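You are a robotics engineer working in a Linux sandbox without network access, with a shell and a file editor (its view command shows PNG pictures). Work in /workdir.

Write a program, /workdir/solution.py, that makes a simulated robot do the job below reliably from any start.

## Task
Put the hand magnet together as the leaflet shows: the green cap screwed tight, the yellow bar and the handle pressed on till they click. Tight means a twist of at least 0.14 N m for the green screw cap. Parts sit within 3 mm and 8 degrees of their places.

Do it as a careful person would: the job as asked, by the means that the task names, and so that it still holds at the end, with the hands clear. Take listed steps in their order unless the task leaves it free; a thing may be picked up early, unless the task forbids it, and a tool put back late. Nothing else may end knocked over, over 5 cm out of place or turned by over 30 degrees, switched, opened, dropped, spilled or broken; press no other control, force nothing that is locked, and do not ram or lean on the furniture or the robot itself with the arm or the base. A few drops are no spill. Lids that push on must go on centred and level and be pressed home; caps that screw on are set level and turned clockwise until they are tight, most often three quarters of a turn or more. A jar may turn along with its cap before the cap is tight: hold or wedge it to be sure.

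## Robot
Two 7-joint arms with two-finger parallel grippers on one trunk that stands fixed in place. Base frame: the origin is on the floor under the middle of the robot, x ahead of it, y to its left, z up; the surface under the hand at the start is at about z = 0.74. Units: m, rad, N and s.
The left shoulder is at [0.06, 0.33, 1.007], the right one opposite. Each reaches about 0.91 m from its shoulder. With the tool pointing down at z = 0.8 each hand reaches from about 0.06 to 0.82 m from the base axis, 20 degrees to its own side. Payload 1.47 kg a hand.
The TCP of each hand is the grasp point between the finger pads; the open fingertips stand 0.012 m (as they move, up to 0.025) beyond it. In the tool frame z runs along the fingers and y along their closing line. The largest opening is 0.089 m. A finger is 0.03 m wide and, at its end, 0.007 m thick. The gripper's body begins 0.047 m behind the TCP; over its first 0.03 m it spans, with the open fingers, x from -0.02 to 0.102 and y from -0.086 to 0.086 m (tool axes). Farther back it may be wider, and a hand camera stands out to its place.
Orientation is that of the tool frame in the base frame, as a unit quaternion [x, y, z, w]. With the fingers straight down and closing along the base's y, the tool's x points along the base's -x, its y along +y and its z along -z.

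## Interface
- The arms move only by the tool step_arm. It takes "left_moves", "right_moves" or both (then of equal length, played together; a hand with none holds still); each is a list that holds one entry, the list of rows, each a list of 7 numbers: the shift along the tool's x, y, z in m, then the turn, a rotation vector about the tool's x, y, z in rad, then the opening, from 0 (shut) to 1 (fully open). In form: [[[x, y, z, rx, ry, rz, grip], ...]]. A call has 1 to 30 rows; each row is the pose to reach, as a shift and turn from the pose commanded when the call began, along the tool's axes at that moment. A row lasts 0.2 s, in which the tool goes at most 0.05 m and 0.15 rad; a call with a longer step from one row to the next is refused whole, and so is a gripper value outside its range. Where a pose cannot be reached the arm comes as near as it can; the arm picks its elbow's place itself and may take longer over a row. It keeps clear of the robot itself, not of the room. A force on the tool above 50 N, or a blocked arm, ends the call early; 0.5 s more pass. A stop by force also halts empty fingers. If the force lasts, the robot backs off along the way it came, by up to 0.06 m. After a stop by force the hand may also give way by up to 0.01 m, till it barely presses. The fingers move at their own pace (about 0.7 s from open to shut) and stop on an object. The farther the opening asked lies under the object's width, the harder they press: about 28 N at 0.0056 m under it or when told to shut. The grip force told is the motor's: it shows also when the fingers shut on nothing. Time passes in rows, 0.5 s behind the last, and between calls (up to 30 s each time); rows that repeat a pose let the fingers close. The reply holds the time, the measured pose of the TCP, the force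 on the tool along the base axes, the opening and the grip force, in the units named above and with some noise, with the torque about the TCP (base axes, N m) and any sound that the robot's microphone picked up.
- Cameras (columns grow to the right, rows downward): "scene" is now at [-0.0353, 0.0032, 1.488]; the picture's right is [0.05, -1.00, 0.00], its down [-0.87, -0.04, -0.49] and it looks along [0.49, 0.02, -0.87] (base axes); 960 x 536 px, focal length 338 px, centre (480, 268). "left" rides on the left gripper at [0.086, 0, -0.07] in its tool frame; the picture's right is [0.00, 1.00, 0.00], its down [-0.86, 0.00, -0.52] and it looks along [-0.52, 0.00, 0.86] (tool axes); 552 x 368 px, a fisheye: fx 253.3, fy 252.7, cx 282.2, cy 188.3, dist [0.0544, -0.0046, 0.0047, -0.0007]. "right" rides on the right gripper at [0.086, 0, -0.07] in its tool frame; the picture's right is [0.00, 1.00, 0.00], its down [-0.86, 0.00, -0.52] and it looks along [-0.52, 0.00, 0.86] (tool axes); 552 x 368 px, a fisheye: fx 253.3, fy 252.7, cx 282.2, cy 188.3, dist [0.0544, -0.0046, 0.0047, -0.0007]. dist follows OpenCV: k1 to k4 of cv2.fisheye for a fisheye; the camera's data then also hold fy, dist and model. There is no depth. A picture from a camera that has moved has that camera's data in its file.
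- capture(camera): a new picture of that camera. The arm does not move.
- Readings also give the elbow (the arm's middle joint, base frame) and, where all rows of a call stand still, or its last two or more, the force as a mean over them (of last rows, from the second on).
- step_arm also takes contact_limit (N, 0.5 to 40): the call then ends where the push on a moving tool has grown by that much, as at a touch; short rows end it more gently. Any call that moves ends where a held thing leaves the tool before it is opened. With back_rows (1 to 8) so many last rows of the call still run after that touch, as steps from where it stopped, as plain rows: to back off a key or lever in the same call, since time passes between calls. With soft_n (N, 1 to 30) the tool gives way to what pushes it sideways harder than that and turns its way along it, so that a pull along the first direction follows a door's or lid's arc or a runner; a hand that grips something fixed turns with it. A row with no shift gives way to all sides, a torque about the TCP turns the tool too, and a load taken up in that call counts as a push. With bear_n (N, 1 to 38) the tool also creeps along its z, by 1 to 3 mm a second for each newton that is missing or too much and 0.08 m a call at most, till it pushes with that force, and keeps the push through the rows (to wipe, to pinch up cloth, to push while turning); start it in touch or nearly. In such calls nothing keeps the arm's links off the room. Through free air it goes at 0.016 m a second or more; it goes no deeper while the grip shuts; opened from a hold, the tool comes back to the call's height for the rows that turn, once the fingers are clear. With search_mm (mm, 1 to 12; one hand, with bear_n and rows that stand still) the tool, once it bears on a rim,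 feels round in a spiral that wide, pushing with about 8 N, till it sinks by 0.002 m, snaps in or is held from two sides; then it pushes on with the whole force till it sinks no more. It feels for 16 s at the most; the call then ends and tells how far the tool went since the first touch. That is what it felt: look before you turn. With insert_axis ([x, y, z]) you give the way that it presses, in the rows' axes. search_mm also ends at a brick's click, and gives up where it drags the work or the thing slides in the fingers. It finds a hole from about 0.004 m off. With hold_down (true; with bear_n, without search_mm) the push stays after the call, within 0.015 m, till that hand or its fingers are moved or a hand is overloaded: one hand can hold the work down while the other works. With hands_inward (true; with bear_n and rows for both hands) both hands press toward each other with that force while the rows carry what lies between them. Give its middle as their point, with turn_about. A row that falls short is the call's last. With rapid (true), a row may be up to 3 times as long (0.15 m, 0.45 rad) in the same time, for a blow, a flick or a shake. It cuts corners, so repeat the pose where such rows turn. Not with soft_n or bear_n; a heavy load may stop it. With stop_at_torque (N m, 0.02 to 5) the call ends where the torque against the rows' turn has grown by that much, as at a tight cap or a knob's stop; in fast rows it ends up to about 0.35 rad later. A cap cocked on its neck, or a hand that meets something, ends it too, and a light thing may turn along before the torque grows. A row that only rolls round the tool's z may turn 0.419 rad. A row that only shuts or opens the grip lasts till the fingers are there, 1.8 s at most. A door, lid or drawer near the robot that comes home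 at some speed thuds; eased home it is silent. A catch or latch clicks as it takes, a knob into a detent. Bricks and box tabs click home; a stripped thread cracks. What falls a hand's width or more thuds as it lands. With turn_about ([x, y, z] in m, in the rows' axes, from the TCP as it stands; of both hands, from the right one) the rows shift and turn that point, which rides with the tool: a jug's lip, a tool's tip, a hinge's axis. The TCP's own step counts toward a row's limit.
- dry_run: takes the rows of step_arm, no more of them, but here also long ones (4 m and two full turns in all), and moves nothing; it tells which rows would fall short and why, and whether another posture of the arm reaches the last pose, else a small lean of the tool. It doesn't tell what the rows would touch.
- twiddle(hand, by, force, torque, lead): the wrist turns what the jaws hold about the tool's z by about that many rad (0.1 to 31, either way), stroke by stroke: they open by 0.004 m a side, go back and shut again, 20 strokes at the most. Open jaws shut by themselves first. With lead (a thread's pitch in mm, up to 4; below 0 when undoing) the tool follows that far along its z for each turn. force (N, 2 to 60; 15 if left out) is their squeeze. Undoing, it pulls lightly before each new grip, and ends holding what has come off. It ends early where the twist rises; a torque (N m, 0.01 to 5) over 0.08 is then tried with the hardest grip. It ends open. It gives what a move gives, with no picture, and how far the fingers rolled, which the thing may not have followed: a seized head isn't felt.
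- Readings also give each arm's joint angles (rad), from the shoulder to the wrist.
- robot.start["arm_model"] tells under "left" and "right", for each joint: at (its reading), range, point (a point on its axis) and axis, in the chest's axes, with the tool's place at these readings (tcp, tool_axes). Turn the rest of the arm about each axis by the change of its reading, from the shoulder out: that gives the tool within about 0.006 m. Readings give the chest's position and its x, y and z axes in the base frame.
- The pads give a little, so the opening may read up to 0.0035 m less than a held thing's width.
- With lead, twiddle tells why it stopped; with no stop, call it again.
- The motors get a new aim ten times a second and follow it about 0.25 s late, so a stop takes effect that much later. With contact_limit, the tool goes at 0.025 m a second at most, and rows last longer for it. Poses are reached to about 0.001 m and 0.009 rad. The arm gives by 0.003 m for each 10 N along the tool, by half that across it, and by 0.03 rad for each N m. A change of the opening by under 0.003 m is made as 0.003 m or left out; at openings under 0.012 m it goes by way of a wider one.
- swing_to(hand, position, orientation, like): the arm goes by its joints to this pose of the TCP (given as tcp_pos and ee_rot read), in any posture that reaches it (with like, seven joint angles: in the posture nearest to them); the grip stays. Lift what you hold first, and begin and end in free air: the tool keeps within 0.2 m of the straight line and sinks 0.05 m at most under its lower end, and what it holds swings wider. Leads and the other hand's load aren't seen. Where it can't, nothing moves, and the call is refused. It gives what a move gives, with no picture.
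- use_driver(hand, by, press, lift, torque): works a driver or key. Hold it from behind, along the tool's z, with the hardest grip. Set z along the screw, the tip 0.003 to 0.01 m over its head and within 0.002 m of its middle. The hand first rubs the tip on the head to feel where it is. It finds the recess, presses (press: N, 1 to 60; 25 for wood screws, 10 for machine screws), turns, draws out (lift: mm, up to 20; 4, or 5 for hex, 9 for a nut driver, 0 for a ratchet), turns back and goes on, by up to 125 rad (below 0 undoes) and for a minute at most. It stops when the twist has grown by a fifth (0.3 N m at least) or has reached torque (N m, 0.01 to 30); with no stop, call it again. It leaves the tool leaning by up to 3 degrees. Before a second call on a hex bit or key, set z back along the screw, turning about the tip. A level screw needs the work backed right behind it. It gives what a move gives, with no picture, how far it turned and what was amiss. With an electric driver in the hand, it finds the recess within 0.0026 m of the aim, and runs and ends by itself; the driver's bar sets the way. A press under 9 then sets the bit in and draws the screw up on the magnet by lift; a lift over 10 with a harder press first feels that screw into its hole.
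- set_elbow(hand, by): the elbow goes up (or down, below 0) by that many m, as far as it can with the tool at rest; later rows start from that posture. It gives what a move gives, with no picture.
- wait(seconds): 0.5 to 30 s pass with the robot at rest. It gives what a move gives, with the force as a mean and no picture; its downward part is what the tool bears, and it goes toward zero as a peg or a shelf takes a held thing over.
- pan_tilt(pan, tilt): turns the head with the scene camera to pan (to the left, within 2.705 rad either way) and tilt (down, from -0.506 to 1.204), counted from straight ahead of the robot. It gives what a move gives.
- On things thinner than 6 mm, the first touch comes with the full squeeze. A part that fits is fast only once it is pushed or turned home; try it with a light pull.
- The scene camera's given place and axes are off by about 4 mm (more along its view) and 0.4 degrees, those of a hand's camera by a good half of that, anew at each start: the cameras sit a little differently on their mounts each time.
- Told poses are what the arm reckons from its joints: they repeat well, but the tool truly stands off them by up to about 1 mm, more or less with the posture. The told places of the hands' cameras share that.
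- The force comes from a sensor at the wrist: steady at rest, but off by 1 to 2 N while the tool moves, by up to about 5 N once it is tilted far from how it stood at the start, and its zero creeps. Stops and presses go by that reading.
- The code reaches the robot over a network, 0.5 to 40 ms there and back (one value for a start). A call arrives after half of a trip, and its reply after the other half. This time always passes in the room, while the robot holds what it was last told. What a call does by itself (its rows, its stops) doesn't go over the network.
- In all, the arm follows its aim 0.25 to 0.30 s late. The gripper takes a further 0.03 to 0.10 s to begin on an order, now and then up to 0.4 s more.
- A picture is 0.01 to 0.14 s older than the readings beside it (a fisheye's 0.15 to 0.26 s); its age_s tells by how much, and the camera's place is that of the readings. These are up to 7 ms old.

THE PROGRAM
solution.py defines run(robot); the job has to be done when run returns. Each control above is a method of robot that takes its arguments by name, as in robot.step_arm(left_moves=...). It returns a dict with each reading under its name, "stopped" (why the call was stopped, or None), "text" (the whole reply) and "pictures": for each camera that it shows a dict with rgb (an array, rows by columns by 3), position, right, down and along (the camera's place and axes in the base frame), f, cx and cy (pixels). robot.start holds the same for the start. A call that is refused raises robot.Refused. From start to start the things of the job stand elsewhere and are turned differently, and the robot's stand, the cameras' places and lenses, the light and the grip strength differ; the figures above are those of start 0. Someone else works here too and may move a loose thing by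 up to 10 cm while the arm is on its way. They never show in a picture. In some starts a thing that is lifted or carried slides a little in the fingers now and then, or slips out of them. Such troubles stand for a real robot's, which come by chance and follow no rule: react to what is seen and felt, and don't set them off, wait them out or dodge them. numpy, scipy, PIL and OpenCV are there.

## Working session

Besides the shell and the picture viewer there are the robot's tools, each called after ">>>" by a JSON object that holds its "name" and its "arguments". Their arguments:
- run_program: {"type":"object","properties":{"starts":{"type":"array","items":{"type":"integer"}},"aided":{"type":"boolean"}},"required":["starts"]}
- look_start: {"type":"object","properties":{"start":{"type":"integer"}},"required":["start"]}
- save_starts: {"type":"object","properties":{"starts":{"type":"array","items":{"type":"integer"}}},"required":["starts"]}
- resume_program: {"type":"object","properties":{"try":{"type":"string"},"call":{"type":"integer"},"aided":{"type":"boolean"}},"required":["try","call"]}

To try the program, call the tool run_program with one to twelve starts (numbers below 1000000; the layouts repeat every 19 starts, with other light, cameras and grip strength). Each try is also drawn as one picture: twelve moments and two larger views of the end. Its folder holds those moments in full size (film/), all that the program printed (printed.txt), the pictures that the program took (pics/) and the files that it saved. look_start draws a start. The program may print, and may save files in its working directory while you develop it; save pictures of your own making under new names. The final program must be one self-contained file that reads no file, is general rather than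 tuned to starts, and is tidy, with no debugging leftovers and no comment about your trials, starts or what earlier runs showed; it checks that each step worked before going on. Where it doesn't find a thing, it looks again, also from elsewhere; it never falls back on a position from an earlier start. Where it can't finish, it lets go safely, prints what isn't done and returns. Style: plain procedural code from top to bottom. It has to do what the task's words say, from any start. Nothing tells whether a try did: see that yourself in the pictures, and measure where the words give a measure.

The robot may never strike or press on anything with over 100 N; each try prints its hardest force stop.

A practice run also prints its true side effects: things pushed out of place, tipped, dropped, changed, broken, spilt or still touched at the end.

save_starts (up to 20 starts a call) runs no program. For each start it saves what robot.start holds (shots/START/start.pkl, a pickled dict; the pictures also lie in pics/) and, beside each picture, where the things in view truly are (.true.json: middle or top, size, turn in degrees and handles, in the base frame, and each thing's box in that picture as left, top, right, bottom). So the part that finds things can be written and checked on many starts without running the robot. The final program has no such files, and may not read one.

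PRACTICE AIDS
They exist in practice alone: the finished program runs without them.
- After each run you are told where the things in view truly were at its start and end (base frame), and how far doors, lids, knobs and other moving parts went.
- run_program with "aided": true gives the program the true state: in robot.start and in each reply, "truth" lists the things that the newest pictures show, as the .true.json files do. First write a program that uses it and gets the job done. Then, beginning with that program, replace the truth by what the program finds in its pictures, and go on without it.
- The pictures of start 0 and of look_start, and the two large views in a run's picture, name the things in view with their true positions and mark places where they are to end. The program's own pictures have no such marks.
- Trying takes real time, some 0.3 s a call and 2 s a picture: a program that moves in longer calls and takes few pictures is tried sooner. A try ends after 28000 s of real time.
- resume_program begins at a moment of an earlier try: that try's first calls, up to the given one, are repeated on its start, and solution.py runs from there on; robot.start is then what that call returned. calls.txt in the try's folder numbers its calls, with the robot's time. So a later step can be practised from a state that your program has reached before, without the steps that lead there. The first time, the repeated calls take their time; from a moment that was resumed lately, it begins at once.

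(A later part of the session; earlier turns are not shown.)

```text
move right t 84.3 at [ 0.4896 -0.0202  0.885 ] err [-0.4 -0.2  0. ] [-0.002 -0.002 -0.004] F [-0.2, 0.3, 0.1] T [-0.05, -0.03, 0.0] w 0.0888 0.1 []
move right t 85.4 at [ 0.4899 -0.0197  0.95  ] err [-0.1  0.3  0. ] [ 0.    -0.002 -0.004] F [-0.5, 0.3, 0.1] T [-0.04, -0.06, -0.01] w 0.0888 0.1 []
swing right t 87.4 at [ 0.2194 -0.5501  1.0199] err [-0.6 -0.1 -0.1] [0.    0.    0.003] F [-0.5, 0.4, 0.1] T [-0.06, -0.08, 0.01] w 0.0888 0.1 []
   q [-0.43 -0.79 -0.37  2.49 -0.26  1.41 -2.22] 0.0 [-0.452, -0.785, -0.356, 2.494, -0.253, 1.407, -2.239]

start 9: the program ran to its end; ended at 88 s after 62 calls; force stops 0; side effects: none; picture: runs/011_start9/film.png
truly, at the start (base frame, m): brass pull rod middle [0.531, 0.441, 0.751], turned 178.0 degrees; ring magnet middle [0.476, 0.019, 0.755], turned -19.0 degrees; buffer ring middle [0.599, 0.137, 0.753], turned -90.0 degrees; return spring middle [0.386, -0.031, 0.756], turned -40.0 degrees; green screw cap middle [0.621, -0.103, 0.757], turned -114.0 degrees; yellow release bar middle [0.473, -0.057, 0.757], turned 93.0 degrees; bow handle middle [0.44, -0.162, 0.764], turned -34.0 degrees; magnet can middle [0.59, 0.08, 0.782], turned -90.0 degrees; magnet work board middle [0.56, 0.08, 0.754], turned -90.0 degrees
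truly, at the end (base frame, m): brass pull rod middle [0.531, 0.441, 0.751], turned 178.0 degrees; ring magnet middle [0.476, 0.019, 0.755], turned -19.0 degrees; buffer ring middle [0.599, 0.137, 0.753], turned -90.0 degrees; return spring middle [0.386, -0.031, 0.756], turned -40.0 degrees; green screw cap middle [0.621, -0.103, 0.757], turned -114.0 degrees; yellow release bar middle [0.473, -0.057, 0.757], turned 93.0 degrees; bow handle middle [0.44, -0.162, 0.764], turned -34.0 degrees
] err [-0.1  0.  -0.4] [-0.001 -0.     0.002] F [-0.7, 0.1, 0.1] T [0.0, -0.09, 0.0] w 0.0884 0.0 []
swing right t 65.8 at [0.5898 0.0806 0.9496] err [-0.2  0.6 -0.4] [-0.    -0.004 -0.002] F [-0.7, 0.3, 0.0] T [-0.04, -0.11, 0.0] w 0.0884 0.1 []
   q [ 0.65  0.78  0.01  0.96 -0.01  1.4   0.66] 0.0 [0.644, 0.778, 0.03, 0.965, -0.023, 1.396, 0.672]
move right t 67.3 at [0.5895 0.0799 0.8845] err [-0.5 -0.1 -0.5] [ 0.002 -0.004 -0.004] F [-0.5, -0.4, 0.3] T [0.05, -0.07, 0.0] w 0.0884 0.0 []
move right t 68.3 at [0.5896 0.08   0.9497] err [-0.4  0.  -0.3] [ 0.002 -0.004 -0.004] F [-0.5, 0.2, -0.1] T [-0.03, -0.07, 0.0] w 0.0884 0.1 []
swing right t 70.8 at [0.5901 0.0797 0.9502] err [ 0.1 -0.3  0.2] [ 0.003 -0.     0.   ] F [-0.1, 0.3, -0.2] T [-0.05, -0.02, 0.0] w 0.0884 0.1 []
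   q [ 0.66  0.78 -0.01  0.96  0.    1.4   2.23] 0.0 [0.681, 0.777, -0.044, 0.965, 0.033, 1.396, 2.215]
move right t 72.4 at [0.5897 0.0801 0.8847] err [-0.3  0.1 -0.3] [ 0.003 -0.     0.003] F [-0.4, 0.1, -0.1] T [-0.02, -0.07, 0.0] w 0.0884 0.1 []
move right t 73.5 at [0.5901 0.0792 0.9498] err [ 0.1 -0.8 -0.2] [ 0.003 -0.     0.003] F [-0.1, 0.4, -0.2] T [-0.06, -0.02, 0.0] w 0.0884 0.0 []
swing right t 77.8 at [0.5899 0.0804 0.95  ] err [-0.1  0.4  0. ] [0.    0.    0.003] F [-0.5, 0.0, -0.2] T [0.0, -0.08, 0.0] w 0.0884 0.2 []
   q [ 0.64  0.78  0.03  0.96 -0.02  1.4  -0.9 ] 0.0 [0.632, 0.782, 0.052, 0.96, -0.037, 1.401, -0.899]
move right t 79.3 at [0.5896 0.0798 0.8849] err [-0.4 -0.2 -0.1] [0.    0.    0.001] F [-0.1, 0.4, 0.1] T [-0.05, -0.03, 0.0] w 0.0884 0.0 []
move right t 80.3 at [0.5891 0.0802 0.9495] err [-0.9  0.2 -0.5] [0.    0.    0.001] F [-0.3, 0.4, -0.8] T [-0.06, -0.05, 0.0] w 0.0884 0.0 []
swing right t 82.8 at [0.5904 0.0799 0.9499] err [ 0.4 -0.1 -0.1] [0.002 0.    0.002] F [-0.4, 0.2, -0.4] T [-0.04, -0.06, 0.0] w 0.0884 0.1 []
   q [ 0.63  0.78  0.05  0.96 -0.03  1.4  -2.47] 0.0 [0.616, 0.782, 0.079, 0.96, -0.054, 1.401, -2.463]
move right t 84.4 at [0.5898 0.0797 0.8849] err [-0.2 -0.3 -0.1] [0.002 0.    0.   ] F [-0.4, 0.1, -0.3] T [-0.02, -0.06, 0.0] w 0.0884 0.2 []
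move right t 85.5 at [0.5895 0.0802 0.9506] err [-0.5  0.2  0.6] [0.002 0.    0.   ] F [-0.1, 0.0, 0.3] T [0.0, -0.02, 0.0] w 0.0884 0.1 []
swing right t 88.1 at [ 0.2195 -0.5496  1.0196] err [-0.5  0.4 -0.4] [0.    0.    0.003] F [-0.7, -0.1, 0.2] T [0.03, -0.11, 0.01] w 0.0884 0.0 []
   q [-0.43 -0.79 -0.37  2.49 -0.26  1.41 -2.22] 0.0 [-0.45, -0.787, -0.358, 2.496, -0.255, 1.405, -2.239]
```

```bash
cd /workdir && ls && cat geo.py && cat lib1.py && cat main0.py
```

```text
geo.py
layouts.py
lib0.py
lib1.py
m0.png
m1.png
m2.png
main0.py
mont.py
pics
runs
shots
solution.py
start0
v.png
import numpy as np, cv2, pickle
from scipy.spatial.transform import Rotation as Rot
def project(pic,P):
    A=np.array([pic['right'],pic['down'],pic['along']]); q=(np.asarray(P,float)-pic['position'])@A.T
    if pic.get('model')=='fisheye':
        r=np.hypot(q[...,0],q[...,1])+1e-12; th=np.arctan2(r,q[...,2]); k=pic['dist']; t2=th*th
        s=th*(1+t2*(k[0]+t2*(k[1]+t2*(k[2]+t2*k[3]))))/r
        return np.stack([pic['f']*s*q[...,0]+pic['cx'],pic['fy']*s*q[...,1]+pic['cy']],-1)
    return np.stack([pic['f']*q[...,0]/q[...,2]+pic['cx'],pic['f']*q[...,1]/q[...,2]+pic['cy']],-1)
def rect(pic,o,a,b,ra,rb,res,grid=0.01,lab=2):
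    u=np.arange(ra[0],ra[1],res); v=np.arange(rb[0],rb[1],res)
    P=np.asarray(o)+u[None,:,None]*np.asarray(a)+v[:,None,None]*np.asarray(b)
    uv=project(pic,P).astype(np.float32)
    im=cv2.remap(np.ascontiguousarray(pic['rgb'][:,:,::-1]),uv[...,0],uv[...,1],cv2.INTER_CUBIC)
    if grid:
        ov=im.copy()
        for k in range(-100,100):
            x=int(round((k*grid-ra[0])/res)); y=int(round((k*grid-rb[0])/res))
            c=(0,0,255) if k%5==0 else (255,200,0)
            cv2.line(ov,(x,0),(x,9999),c,1); cv2.line(ov,(0,y),(9999,y),c,1)
        im=cv2.addWeighted(im,0.75,ov,0.25,0)
        for k in range(-100,100,lab):
            x=int(round((k*grid-ra[0])/res)); y=int(round((k*grid-rb[0])/res))
            cv2.putText(im,str(round(k*grid*1000)),(x-8,10),0,0.35,(0,0,255),1); cv2.putText(im,str(round(k*grid*1000)),(0,y+4),0,0.35,(0,0,255),1)
    return im
import numpy as np, cv2, pickle
from scipy.spatial.transform import Rotation
DOWN = np.diag([-1.0, 1.0, -1.0])
UP=np.array([0,0,1.0])
S = {}
def rot(v): return Rotation.from_rotvec(v).as_matrix()
def rotvec(R): return Rotation.from_matrix(R).as_rotvec()
def Rz(a): return rot([0,0,a])
def Ry(a): return rot([0,a,0])
def Rx(a): return rot([a,0,0])
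def unit(v): return np.asarray(v,float)/np.linalg.norm(v)
def tip(w): return np.interp(w,[0,.008,.022,.036,.0486,.062,.076,.0889],[.0248,.0252,.0251,.0245,.0232,.0205,.0168,.0124])
def init(robot):
    S['robot']=robot; S['last']=robot.start
    S['grip']={h:robot.start[h+'_opening']/0.0889 for h in ('left','right')}
    S['aim']={h:pose(h) for h in ('left','right')}
    S['arm']=robot.start.get('arm_model') or pickle.load(open('/workdir/shots/0/start.pkl','rb'))['arm_model']
def pose(h):
    r=S['last']; return np.array(r[h+'_tcp_pos']), Rotation.from_quat(r[h+'_ee_rot']).as_matrix()
def chain(h,q):
    m=S['arm'][h]; n=len(q)
    R=np.tile(np.eye(3),(n,1,1)); t=np.zeros((n,3)); A=[];P=[]
    for j in range(7):
        a=R@unit(m['axis'][j]); p=R@np.array(m['point'][j])+t
        Rj=rot(a*(q[:,j]-m['at'][j])[:,None])
        R=Rj@R; t=np.einsum('nij,nj->ni',Rj,t-p)+p
        A.append(a);P.append(p)
    c=np.array([0,0,1.007])
    return R@np.array(m['tcp'])+t+c, R@np.array(m['tool_axes']).T, np.stack(A,1), np.stack(P,1)+c
REST=np.array([0.5,-0.3,0,2.1,0,1.2,0]); W=np.array([0.3,0.3,1,0.1,0.3,0.3,0.05])
def ik(h,p,R,seed):
    q=np.array(seed,float); lo,hi=np.array(S['arm'][h]['range']).T
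    for it in range(60):
        t,Rt,A,P=chain(h,q)
        e=np.hstack([p-t,0.3*rotvec(R@Rt.transpose(0,2,1))])
        J=np.concatenate([np.cross(A,t[:,None]-P),0.3*A],2).transpose(0,2,1)
        Ji=J.transpose(0,2,1)@np.linalg.inv(J@J.transpose(0,2,1)+1e-4*np.eye(6))
        z=-0.3*W*(q-REST)+np.maximum(lo+0.5-q,0)-np.maximum(q-hi+0.5,0)
        if it>50: z*=0
        dq=(Ji@(e-(J@z[...,None])[...,0])[...,None])[...,0]+z
        q=np.clip(q+dq/np.maximum(1,np.abs(dq).max(1,keepdims=True)/0.4),lo+0.05,hi-0.05)
    return q,np.linalg.norm(e,axis=1)
def best_q(h,p,R):
    seeds=[[*REST[:4],a,b,c] for a,b in((0,1.2),(1.3,1),(-1.3,1),(0,-0.6)) for c in(-2,0,2)]
    q,e=ik(h,np.array(p),R,seeds); lo,hi=np.array(S['arm'][h]['range']).T
    c=(W*(q-REST)**2).sum(1)+1000*e+20*((np.maximum(lo+0.5-q,0)+np.maximum(q-hi+0.5,0))**2).sum(1)
    return q[c.argmin()],e[c.argmin()]
def log(tag,h,p=None,R=None):
    r=S['last']; p1,R1=pose(h)
    extra=[l for l in r['text'].split('\n') if not any(l.startswith(k) for k in('left_','right_','clock','chest','head','left joints','right joints'))]
    print(tag,h,'t',r['clock'],'at',np.round(p1,4),'' if p is None else 'err %s %s'%(np.round((p1-p)*1e3,1),np.round(rotvec(R1@R.T),3)),'F',r[h+'_force'],'T',r[h+'_wrist_torque'],'w',r[h+'_opening'],r[h+'_finger_force'],extra)
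def swing(h,p,R):
    q,e=best_q(h,p,R)
    S['last']=S['robot'].swing_to(hand=h,position=[float(x) for x in p],orientation=[float(x) for x in Rotation.from_matrix(R).as_quat()],like=[float(x) for x in q])
    S['aim'][h]=(np.array(p,float),R); log('swing',h,p,R); print('   q',np.round(q,2),round(e,4),S['last'][h+'_joint angles'])
def move(h,p=None,R=None,w=None,step=0.04,rstep=0.12,hold=0,**kw):
    p0,R0=S['aim'][h]
    p=p0 if p is None else np.array(p,float); R=R0 if R is None else R
    if w is not None: S['grip'][h]=min(1,w/0.0889)
    d=R0.T@(p-p0); rv=rotvec(R0.T@R)
    n=int(min(30-hold,max(1,np.ceil(np.linalg.norm(d)/step),np.ceil(np.linalg.norm(rv)/rstep))))
    rows=[[*(d*k/n),*(rv*k/n),min(1,S['grip'][h])] for k in range(1,n+1)]
    rows=[[float(x) for x in r] for r in rows+[rows[-1]]*hold]
    r=S['robot'].step_arm(**{h+'_moves':[rows]},**kw); S['last']=r
    S['aim'][h]=pose(h) if r['stopped'] or 'bear_n' in kw or 'soft_n' in kw else (p,R)
    log('move',h,p,R)
    return r
def settle(h,p,R,n=3):
    for k in range(n):
        p1,R1=pose(h); pa,Ra=S['aim'][h]
        if np.linalg.norm(p-p1)<0.0003: break
        move(h,pa+(p-p1)*0.8,rot(0.5*rotvec(R@R1.T))@Ra,hold=1)
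def snap(h):
    r=S['robot'].capture(camera=h); S['truth']=r.get('truth')
    return r['pictures'][h]
def truth(names=None,cam='scene'):
    snap(cam); T={t['name']:t for t in S['truth']['things']} if isinstance(S['truth'],dict) else {t['name']:t for t in S['truth']}
    for n in names or []:
        for k,t in T.items():
            if n in k: print('TRUE',k,t['centre'],t['yaw'],t['tilt'],t['foot_top_z'])
    return T
def run(robot):
    init(robot)
    T={t['name']:t for t in robot.start['truth']['things']} if isinstance(robot.start['truth'],dict) else {t['name']:t for t in robot.start['truth']}
    out=[]
    def shot(tag,h):
        p=snap(h); r=S['last']
        out.append(dict(tag=tag,hand=h,pic=p,truth=S['truth'],tcp=r.get(h+'_tcp_pos'),quat=r.get(h+'_ee_rot'),w=r.get(h+'_opening')))
    FLIP=Rz(np.pi)@DOWN; CAM=np.array([0.086,0,-0.07])
    def park(h):
        s=1 if h=='left' else -1
        swing(h,[0.22,0.55*s,1.02],Rz(s*np.pi/2)@DOWN)
    for h in('left','right'): park(h)
    S['last']=robot.pan_tilt(pan=0,tilt=1.0)
    shot('scene','scene')
    B=np.array(T['magnet work board']['centre']); C=np.array(T['magnet can']['centre'])
    for h,s in(('left',1),('right',-1)):
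        R=Ry(-0.54)@FLIP
        for dy in(0.3,0.17,0.04):
            c=np.array([B[0]-0.04,B[1]+s*dy,0.99])
            if dy==0.3: swing(h,c-R@CAM,R)
            move(h,c-R@CAM,R,w=0.089,hold=2); shot('survey',h)
        c=np.array([B[0]-0.1,B[1]+s*0.17,0.99])
        for w in(0.04,0.012):
            move(h,c-R@CAM,R,w=w,hold=4); shot('fingers',h)
        move(h,w=0.089,hold=2)
        for yaw in (np.pi,np.pi/2,-np.pi/2,0):
            R=Rz(yaw)@DOWN
            swing(h,[C[0],C[1],0.95],R); move(h,[C[0],C[1],0.885],hold=3); shot('can',h); move(h,[C[0],C[1],0.95])
        park(h)
    pickle.dump(out,open('views.pkl','wb'))
```

```bash
cd /workdir && cat layouts.py && python3 layouts.py | head -120 && cat mont.py
```

```text
import json,pickle
import numpy as np
names=['magnet work board','magnet can','brass pull rod','ring magnet','buffer ring','return spring','green screw cap','yellow release bar','bow handle','hand magnet leaflet']
for s in range(19):
    d=json.load(open(f'shots/{s}/pics/000_scene.true.json'))
    st=pickle.load(open(f'shots/{s}/start.pkl','rb'))
    print('--- start',s, st['left_tcp_pos'], st['right_tcp_pos'], st['head pan, tilt'] if 'head pan, tilt' in st else '', st['chest position'], st['chest axes'][0])
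    for n in names:
        for t in d['things']:
            if t['name']==n: print('  %-20s'%n,t['centre'],t['size'],t['yaw'],t['tilt'],t['foot_top_z'])
    print('  others:',[(t['name'],t['centre']) for t in d['things'] if t['name'] not in names][:4])
--- start 0 [0.353, 0.1691, 1.0955] [0.4402, -0.1413, 1.0264] [0.049, 1.056] [0.0001, 0.0001, 1.007] [1.0, 0.0004, 0.0]
  magnet work board    [0.41, 0.08, 0.754] [0.56, 0.24, 0.029] -90.0 0 [0.74, 0.769]
  magnet can           [0.44, 0.08, 0.782] [0.046, 0.046, 0.062] -90.0 0 [0.751, 0.813]
  brass pull rod       [0.381, -0.059, 0.801] [0.039, 0.039, 0.104] 48.0 0 [0.749, 0.853]
  ring magnet          [0.27, 0.191, 0.746] [0.038, 0.038, 0.012] -127.0 0 [0.74, 0.752]
  buffer ring          [0.343, 0.323, 0.753] [0.028, 0.028, 0.009] -99.0 0 [0.749, 0.758]
  return spring        [0.397, 0.21, 0.765] [0.016, 0.015, 0.033] -88.0 0 [0.749, 0.782]
  green screw cap      [0.467, -0.111, 0.757] [0.059, 0.059, 0.016] 12.0 0 [0.749, 0.765]
  yellow release bar   [0.313, -0.111, 0.757] [0.042, 0.016, 0.02] -170.0 90 [0.749, 0.765]
  bow handle           [0.382, -0.213, 0.764] [0.076, 0.061, 0.114] -139.0 97 [0.727, 0.802]
  hand magnet leaflet  [0.712, 0.159, 0.873] [0.42, 0.193, 0.265] -100.0 0 [0.74, 1.005]
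  others: [('bright steel tab', [0.575, -0.381, 0.764]), ('black plastic sleeve', [0.575, -0.417, 0.761]), ('black plastic sleeve', [0.625, -0.399, 0.761]), ('rusty reject tab', [0.575, -0.453, 0.764])]
--- start 1 [0.379, 0.2656, 1.065] [0.4548, -0.0866, 1.0513] [0.23, 1.047] [-0.0, -0.0, 1.007] [1.0, 0.0004, 0.0]
  magnet work board    [0.46, 0.08, 0.754] [0.56, 0.24, 0.029] -90.0 0 [0.74, 0.769]
  magnet can           [0.49, 0.08, 0.782] [0.046, 0.046, 0.062] -90.0 0 [0.751, 0.813]
  brass pull rod       [0.253, 0.193, 0.745] [0.039, 0.039, 0.104] -144.0 106 [0.709, 0.781]
  ring magnet          [0.41, 0.321, 0.755] [0.038, 0.038, 0.012] 16.0 0 [0.749, 0.761]
  buffer ring          [0.506, 0.304, 0.753] [0.028, 0.028, 0.009] -158.0 0 [0.749, 0.758]
  return spring        [0.477, 0.186, 0.765] [0.016, 0.015, 0.033] -144.0 0 [0.749, 0.782]
  green screw cap      [0.336, 0.024, 0.756] [0.059, 0.059, 0.016] 44.0 17 [0.736, 0.776]
  yellow release bar   [0.361, -0.126, 0.757] [0.042, 0.016, 0.02] -109.0 90 [0.749, 0.765]
  bow handle           [0.501, -0.076, 0.769] [0.076, 0.061, 0.114] -171.0 103 [0.726, 0.811]
  hand magnet leaflet  [0.768, -0.006, 0.873] [0.42, 0.193, 0.265] -102.0 0 [0.74, 1.005]
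  others: [('bright steel tab', [0.625, -0.381, 0.764])]
--- start 2 [0.4127, 0.2096, 1.0573] [0.4411, -0.1405, 1.0341] [0.236, 1.073] [-0.0, 0.0001, 1.0069] [1.0, 0.0004, 0.0]
  magnet work board    [0.41, 0.08, 0.754] [0.56, 0.24, 0.029] -90.0 0 [0.74, 0.769]
  magnet can           [0.44, 0.08, 0.782] [0.046, 0.046, 0.062] -90.0 0 [0.751, 0.813]
  brass pull rod       [0.375, 0.147, 0.801] [0.039, 0.039, 0.104] -105.0 0 [0.749, 0.853]
  ring magnet          [0.401, 0.32, 0.755] [0.038, 0.038, 0.012] 69.0 0 [0.749, 0.761]
  buffer ring          [0.25, 0.041, 0.744] [0.028, 0.028, 0.009] -24.0 0 [0.74, 0.749]
  return spring        [0.456, 0.024, 0.765] [0.016, 0.015, 0.033] -22.0 0 [0.749, 0.782]
  green screw cap      [0.463, -0.126, 0.757] [0.059, 0.059, 0.016] -75.0 0 [0.749, 0.765]
  yellow release bar   [0.312, 0.213, 0.757] [0.042, 0.016, 0.02] 60.0 90 [0.749, 0.765]
  bow handle           [0.366, -0.05, 0.769] [0.076, 0.061, 0.114] 107.0 103 [0.726, 0.811]
  hand magnet leaflet  [0.724, 0.058, 0.873] [0.42, 0.193, 0.265] -77.0 0 [0.74, 1.005]
  others: [('bright steel tab', [0.575, -0.381, 0.764]), ('black plastic sleeve', [0.575, -0.417, 0.761]), ('black plastic sleeve', [0.625, -0.399, 0.761]), ('rusty reject tab', [0.575, -0.453, 0.764])]
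--- start 3 [0.4153, 0.2035, 1.0164] [0.3716, -0.1235, 1.1003] [0.237, 1.068] [0.0002, -0.0001, 1.0071] [1.0, 0.0004, 0.0]
  magnet work board    [0.41, 0.03, 0.754] [0.56, 0.24, 0.029] -90.0 0 [0.74, 0.769]
  magnet can           [0.44, 0.03, 0.782] [0.046, 0.046, 0.062] -90.0 0 [0.751, 0.813]
  brass pull rod       [0.368, 0.4, 0.752] [0.039, 0.039, 0.104] -171.0 99 [0.717, 0.786]
  ring magnet          [0.467, 0.277, 0.755] [0.038, 0.038, 0.012] 70.0 0 [0.749, 0.761]
  buffer ring          [0.37, 0.099, 0.753] [0.028, 0.028, 0.009] 165.0 0 [0.749, 0.758]
  return spring        [0.467, -0.032, 0.765] [0.016, 0.015, 0.033] 142.0 0 [0.749, 0.782]
  green screw cap      [0.332, 0.006, 0.757] [0.059, 0.059, 0.016] -106.0 0 [0.749, 0.765]
  yellow release bar   [0.274, -0.089, 0.748] [0.042, 0.016, 0.02] 102.0 90 [0.74, 0.756]
  bow handle           [0.45, -0.219, 0.764] [0.076, 0.061, 0.114] 10.0 108 [0.717, 0.81]
  hand magnet leaflet  [0.686, -0.025, 0.873] [0.42, 0.193, 0.265] -98.0 0 [0.74, 1.005]
  others: []
--- start 4 [0.4547, 0.2624, 1.0141] [0.4219, -0.191, 1.0633] [0.169, 0.988] [-0.0, -0.0001, 1.007] [1.0, 0.0004, 0.0]
  magnet work board    [0.51, 0.03, 0.754] [0.56, 0.24, 0.029] -90.0 0 [0.74, 0.769]
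  magnet can           [0.54, 0.03, 0.782] [0.046, 0.046, 0.062] -90.0 0 [0.751, 0.813]
  brass pull rod       [0.464, -0.089, 0.801] [0.039, 0.039, 0.104] 161.0 0 [0.749, 0.853]
  ring magnet          [0.386, 0.029, 0.754] [0.038, 0.038, 0.012] -62.0 26 [0.737, 0.77]
  buffer ring          [0.355, 0.213, 0.744] [0.028, 0.028, 0.009] 175.0 0 [0.74, 0.749]
  return spring        [0.519, -0.059, 0.765] [0.016, 0.015, 0.033] 54.0 0 [0.749, 0.782]
  green screw cap      [0.569, -0.176, 0.757] [0.059, 0.059, 0.016] -117.0 0 [0.749, 0.765]
  yellow release bar   [0.375, -0.127, 0.748] [0.042, 0.016, 0.02] 87.0 90 [0.74, 0.756]
  bow handle           [0.489, 0.14, 0.77] [0.076, 0.061, 0.114] 89.0 101 [0.728, 0.812]
  hand magnet leaflet  [0.771, 0.106, 0.873] [0.42, 0.193, 0.265] -92.0 0 [0.74, 1.005]
  others: []
--- start 5 [0.5834, 0.3223, 1.021] [0.4409, -0.1402, 1.0377] [0.038, 1.065] [0.0, -0.0002, 1.0071] [1.0, 0.0004, 0.0]
  magnet work board    [0.41, 0.03, 0.754] [0.56, 0.24, 0.029] -90.0 0 [0.74, 0.769]
  magnet can           [0.44, 0.03, 0.782] [0.046, 0.046, 0.062] -90.0 0 [0.751, 0.813]
  brass pull rod       [0.422, 0.105, 0.801] [0.039, 0.039, 0.104] 38.0 0 [0.749, 0.853]
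  ring magnet          [0.419, 0.299, 0.755] [0.038, 0.038, 0.012] 132.0 0 [0.749, 0.761]
  buffer ring          [0.248, 0.18, 0.744] [0.028, 0.028, 0.009] 143.0 0 [0.74, 0.749]
  return spring        [0.267, -0.121, 0.748] [0.016, 0.015, 0.033] 91.0 90 [0.74, 0.755]
  green screw cap      [0.286, 0.059, 0.756] [0.059, 0.059, 0.016] 15.0 17 [0.738, 0.774]
  yellow release bar   [0.262, -0.042, 0.748] [0.042, 0.016, 0.02] 23.0 90 [0.74, 0.756]
  bow handle           [0.438, -0.141, 0.771] [0.076, 0.061, 0.114] -97.0 100 [0.725, 0.818]
  hand magnet leaflet  [0.714, -0.011, 0.873] [0.42, 0.193, 0.265] -76.0 0 [0.74, 1.005]
  others: [('bright steel tab', [0.575, -0.431, 0.764]), ('black plastic sleeve', [0.575, -0.467, 0.761])]
--- start 6 [0.462, 0.0281, 1.0617] [0.4014, -0.3195, 1.0537] [-0.223, 0.944] [0.0, -0.0, 1.007] [1.0, 0.0004, 0.0]
  magnet work board    [0.51, -0.07, 0.754] [0.56, 0.24, 0.029] -90.0 0 [0.74, 0.769]
  magnet can           [0.54, -0.07, 0.782] [0.046, 0.046, 0.062] -90.0 0 [0.751, 0.813]
  brass pull rod       [0.474, -0.225, 0.801] [0.039, 0.039, 0.104] 92.0 0 [0.749, 0.853]
  ring magnet          [0.425, 0.038, 0.755] [0.038, 0.038, 0.012] -90.0 0 [0.749, 0.761]
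  buffer ring          [0.507, 0.027, 0.753] [0.028, 0.028, 0.009] -108.0 0 [0.749, 0.758]
  return spring        [0.534, 0.08, 0.765] [0.016, 0.015, 0.033] -98.0 0 [0.749, 0.782]
  green screw cap      [0.547, -0.295, 0.757] [0.059, 0.059, 0.016] 121.0 0 [0.749, 0.765]
  yellow release bar   [0.455, -0.094, 0.757] [0.042, 0.016, 0.02] 100.0 90 [0.749, 0.765]
  bow handle           [0.437, -0.314, 0.765] [0.076, 0.061, 0.114] 4.0 107 [0.716, 0.814]
  hand magnet leaflet  [0.8, -0.116, 0.873] [0.42, 0.193, 0.265] -79.0 0 [0.74, 1.005]
  others: []
--- start 7 [0.4424, 0.1357, 1.0621] [0.3929, -0.2444, 1.1086] [-0.033, 1.016] [0.0001, -0.0, 1.0071] [1.0, 0.0004, 0.0]
  magnet work board    [0.46, -0.02, 0.754] [0.56, 0.24, 0.029] -90.0 0 [0.74, 0.769]
  magnet can           [0.49, -0.02, 0.782] [0.046, 0.046, 0.062] -90.0 0 [0.751, 0.813]
  brass pull rod       [0.377, 0.006, 0.801] [0.039, 0.039, 0.104] 180.0 0 [0.749, 0.853]
  ring magnet          [0.375, 0.096, 0.755] [0.038, 0.038, 0.012] 58.0 0 [0.749, 0.761]
  buffer ring          [0.409, -0.054, 0.753] [0.028, 0.028, 0.009] 78.0 0 [0.749, 0.758]
  return spring        [0.367, 0.186, 0.765] [0.016, 0.015, 0.033] 156.0 0 [0.749, 0.782]
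  green screw cap      [0.52, -0.14, 0.757] [0.059, 0.059, 0.016] -90.0 0 [0.749, 0.765]
  yellow release bar   [0.315, -0.142, 0.748] [0.042, 0.016, 0.02] -165.0 90 [0.74, 0.756]
  bow handle           [0.434, -0.127, 0.769] [0.076, 0.061, 0.114] 124.0 103 [0.726, 0.811]
  hand magnet leaflet  [0.788, -0.005, 0.873] [0.42, 0.193, 0.265] -72.0 0 [0.74, 1.005]
  others: []
--- start 8 [0.4547, 0.085, 1.0208] [0.3767, -0.2673, 1.0834] [-0.253, 1.0] [0.0001, -0.0001, 1.007] [1.0, 0.0004, 0.0]
  magnet work board    [0.46, -0.02, 0.754] [0.56, 0.24, 0.029] -90.0 0 [0.74, 0.769]
  magnet can           [0.49, -0.02, 0.782] [0.046, 0.046, 0.062] -90.0 0 [0.751, 0.813]
  brass pull rod       [0.353, -0.016, 0.801] [0.039, 0.039, 0.104] -12.0 0 [0.749, 0.853]
  ring magnet          [0.392, 0.14, 0.755] [0.038, 0.038, 0.012] 120.0 0 [0.749, 0.761]
  buffer ring          [0.336, -0.206, 0.752] [0.028, 0.028, 0.009] -81.0 36 [0.738, 0.765]
  return spring        [0.393, 0.21, 0.765] [0.016, 0.015, 0.033] 180.0 0 [0.749, 0.782]
  green screw cap      [0.492, -0.11, 0.757] [0.059, 0.059, 0.016] 71.0 0 [0.749, 0.765]
  yellow release bar   [0.478, 0.045, 0.757] [0.042, 0.016, 0.02] 9.0 90 [0.749, 0.765]
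  bow handle           [0.414, -0.281, 0.767] [0.076, 0.061, 0.114] 50.0 104 [0.715, 0.819]
  hand magnet leaflet  [0.781, -0.04, 0.873] [0.42, 0.193, 0.265] -106.0 0 [0.74, 1.005]
  others: []
--- start 9 [0.3845, 0.2567, 1.1103] [0.4463, -0.1221, 1.0554] [0.197, 0.958] [-0.0001, -0.0, 1.0072] [1.0, 0.0, 0.0]
  magnet work board    [0.56, 0.08, 0.754] [0.56, 0.24, 0.029] -90.0 0 [0.74, 0.769]
  magnet can           [0.59, 0.08, 0.782] [0.046, 0.046, 0.062] -90.0 0 [0.751, 0.813]
  brass pull rod       [0.531, 0.441, 0.751] [0.039, 0.039, 0.104] 178.0 99 [0.721, 0.782]
  ring magnet          [0.476, 0.019, 0.755] [0.038, 0.038, 0.012] -19.0 0 [0.749, 0.761]
  buffer ring          [0.599, 0.137, 0.753] [0.028, 0.028, 0.009] -90.0 0 [0.749, 0.758]
  return spring        [0.386, -0.031, 0.756] [0.016, 0.015, 0.033] -40.0 0 [0.74, 0.773]
  green screw cap      [0.621, -0.103, 0.757] [0.059, 0.059, 0.016] -114.0 0 [0.749, 0.765]
  yellow release bar   [0.473, -0.057, 0.757] [0.042, 0.016, 0.02] 93.0 90 [0.749, 0.765]
  bow handle           [0.44, -0.162, 0.764] [0.076, 0.061, 0.114] -34.0 108 [0.717, 0.81]
  others: []
--- start 10 [0.3439, 0.1881, 1.1142] [0.3879, -0.0529, 1.0717] [0.112, 0.941] [-0.0, -0.0002, 1.007] [1.0, 0.0004, 0.0]
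import cv2,numpy as np,glob,sys
d=sys.argv[1]; fs=[f for f in sorted(glob.glob(d+'/pics/*.png')) if 'scene' not in f and '/000_' not in f]
if len(sys.argv)>2: fs=eval('fs['+sys.argv[2]+']')
crop=len(sys.argv)>3
ims=[]
for f in fs:
    im=cv2.imread(f)
    if crop: im=cv2.resize(im[60:300,152:412],None,fx=1.6,fy=1.6,interpolation=cv2.INTER_CUBIC)
    cv2.putText(im,f.split('/')[-1][:-4],(3,15),0,0.5,(0,0,255),1); ims.append(im)
n=4 if crop else 3
while len(ims)%n: ims.append(ims[0]*0)
cv2.imwrite('v.png',np.vstack([np.hstack(ims[i:i+n]) for i in range(0,len(ims),n)]))Exception ignored on flushing sys.stdout:
BrokenPipeError: [Errno 32] Broken pipe
```

```bash
cd /workdir && cat > show.py <<'E'
import pickle,cv2,numpy as np,sys
V=pickle.load(open(sys.argv[1],'rb'))
idx=eval(sys.argv[2]) if len(sys.argv)>2 else range(len(V))
ims=[]
for i in idx:
    v=V[i]; im=np.ascontiguousarray(v['pic']['rgb'][:,:,::-1]); im=cv2.resize(im,(552,368))
    cv2.putText(im,'%d %s %s'%(i,v['tag'],v['hand']),(3,15),0,0.5,(0,0,255),1); ims.append(im)
n=3
while len(ims)%n: ims.append(ims[0]*0)
cv2.imwrite('v.png',np.vstack([np.hstack(ims[i:i+n]) for i in range(0,len(ims),n)]))
E
python3 show.py runs/011_start1/views.pkl "[1,2,3,4,5,6,10,11,12]"; python3 -c "
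import pickle,cv2
V=pickle.load(open('runs/011_start1/views.pkl','rb'))
print([(v['tag'],v['hand']) for v in V])
cv2.imwrite('m0.png',cv2.resize(V[0]['pic']['rgb'][:,:,::-1],None,fx=1.6,fy=1.6,interpolation=cv2.INTER_CUBIC))
print({k:v for k,v in V[1]['pic'].items() if k!='rgb'}); print(V[1]['truth'])
"
```

```text
[('scene', 'scene'), ('survey', 'left'), ('survey', 'left'), ('survey', 'left'), ('fingers', 'left'), ('fingers', 'left'), ('can', 'left'), ('can', 'left'), ('can', 'left'), ('can', 'left'), ('survey', 'right'), ('survey', 'right'), ('survey', 'right'), ('fingers', 'right'), ('fingers', 'right'), ('can', 'right'), ('can', 'right'), ('can', 'right'), ('can', 'right')]
{'position': array([0.4195, 0.3804, 0.991 ]), 'right': array([ 2.e-04, -1.e+00, -2.e-04]), 'down': array([-1.0e+00, -1.0e-04,  3.1e-03]), 'along': array([-3.1e-03,  2.0e-04, -1.0e+00]), 'f': 253.3, 'cx': 282.2, 'cy': 188.3, 'fy': 252.7, 'dist': array([ 0.0544, -0.0046,  0.0047, -0.0007]), 'model': 'fisheye', 'age_s': 0.163}
[{'name': 'brass pull rod', 'centre': [0.253, 0.193, 0.745], 'size': [0.039, 0.039, 0.104], 'yaw': -144.0, 'tilt': 106, 'foot_top_z': [0.709, 0.781]}, {'name': 'ring magnet', 'centre': [0.41, 0.321, 0.755], 'size': [0.038, 0.038, 0.012], 'yaw': 16.0, 'tilt': 0, 'foot_top_z': [0.749, 0.761]}, {'name': 'buffer ring', 'centre': [0.506, 0.304, 0.753], 'size': [0.028, 0.028, 0.009], 'yaw': -158.0, 'tilt': 0, 'foot_top_z': [0.749, 0.758]}, {'name': 'return spring', 'centre': [0.477, 0.186, 0.765], 'size': [0.016, 0.015, 0.033], 'yaw': -144.0, 'tilt': 0, 'foot_top_z': [0.749, 0.782]}, {'name': 'green screw cap', 'centre': [0.336, 0.024, 0.756], 'size': [0.059, 0.059, 0.016], 'yaw': 44.0, 'tilt': 17, 'foot_top_z': [0.736, 0.776]}, {'name': 'yellow release bar', 'centre': [0.361, -0.126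, 0.757], 'size': [0.042, 0.016, 0.02], 'yaw': -109.0, 'tilt': 90, 'foot_top_z': [0.749, 0.765]}, {'name': 'bow handle', 'centre': [0.501, -0.076, 0.769], 'size': [0.076, 0.061, 0.114], 'yaw': -171.0, 'tilt': 103, 'foot_top_z': [0.726, 0.811]}, {'name': 'magnet can', 'centre': [0.49, 0.08, 0.782], 'size': [0.046, 0.046, 0.062], 'yaw': -90.0, 'tilt': 0, 'foot_top_z': [0.751, 0.813]}, {'name': 'magnet work board', 'centre': [0.46, 0.08, 0.754], 'size': [0.56, 0.24, 0.029], 'yaw': -90.0, 'tilt': 0, 'foot_top_z': [0.74, 0.769]}]
```

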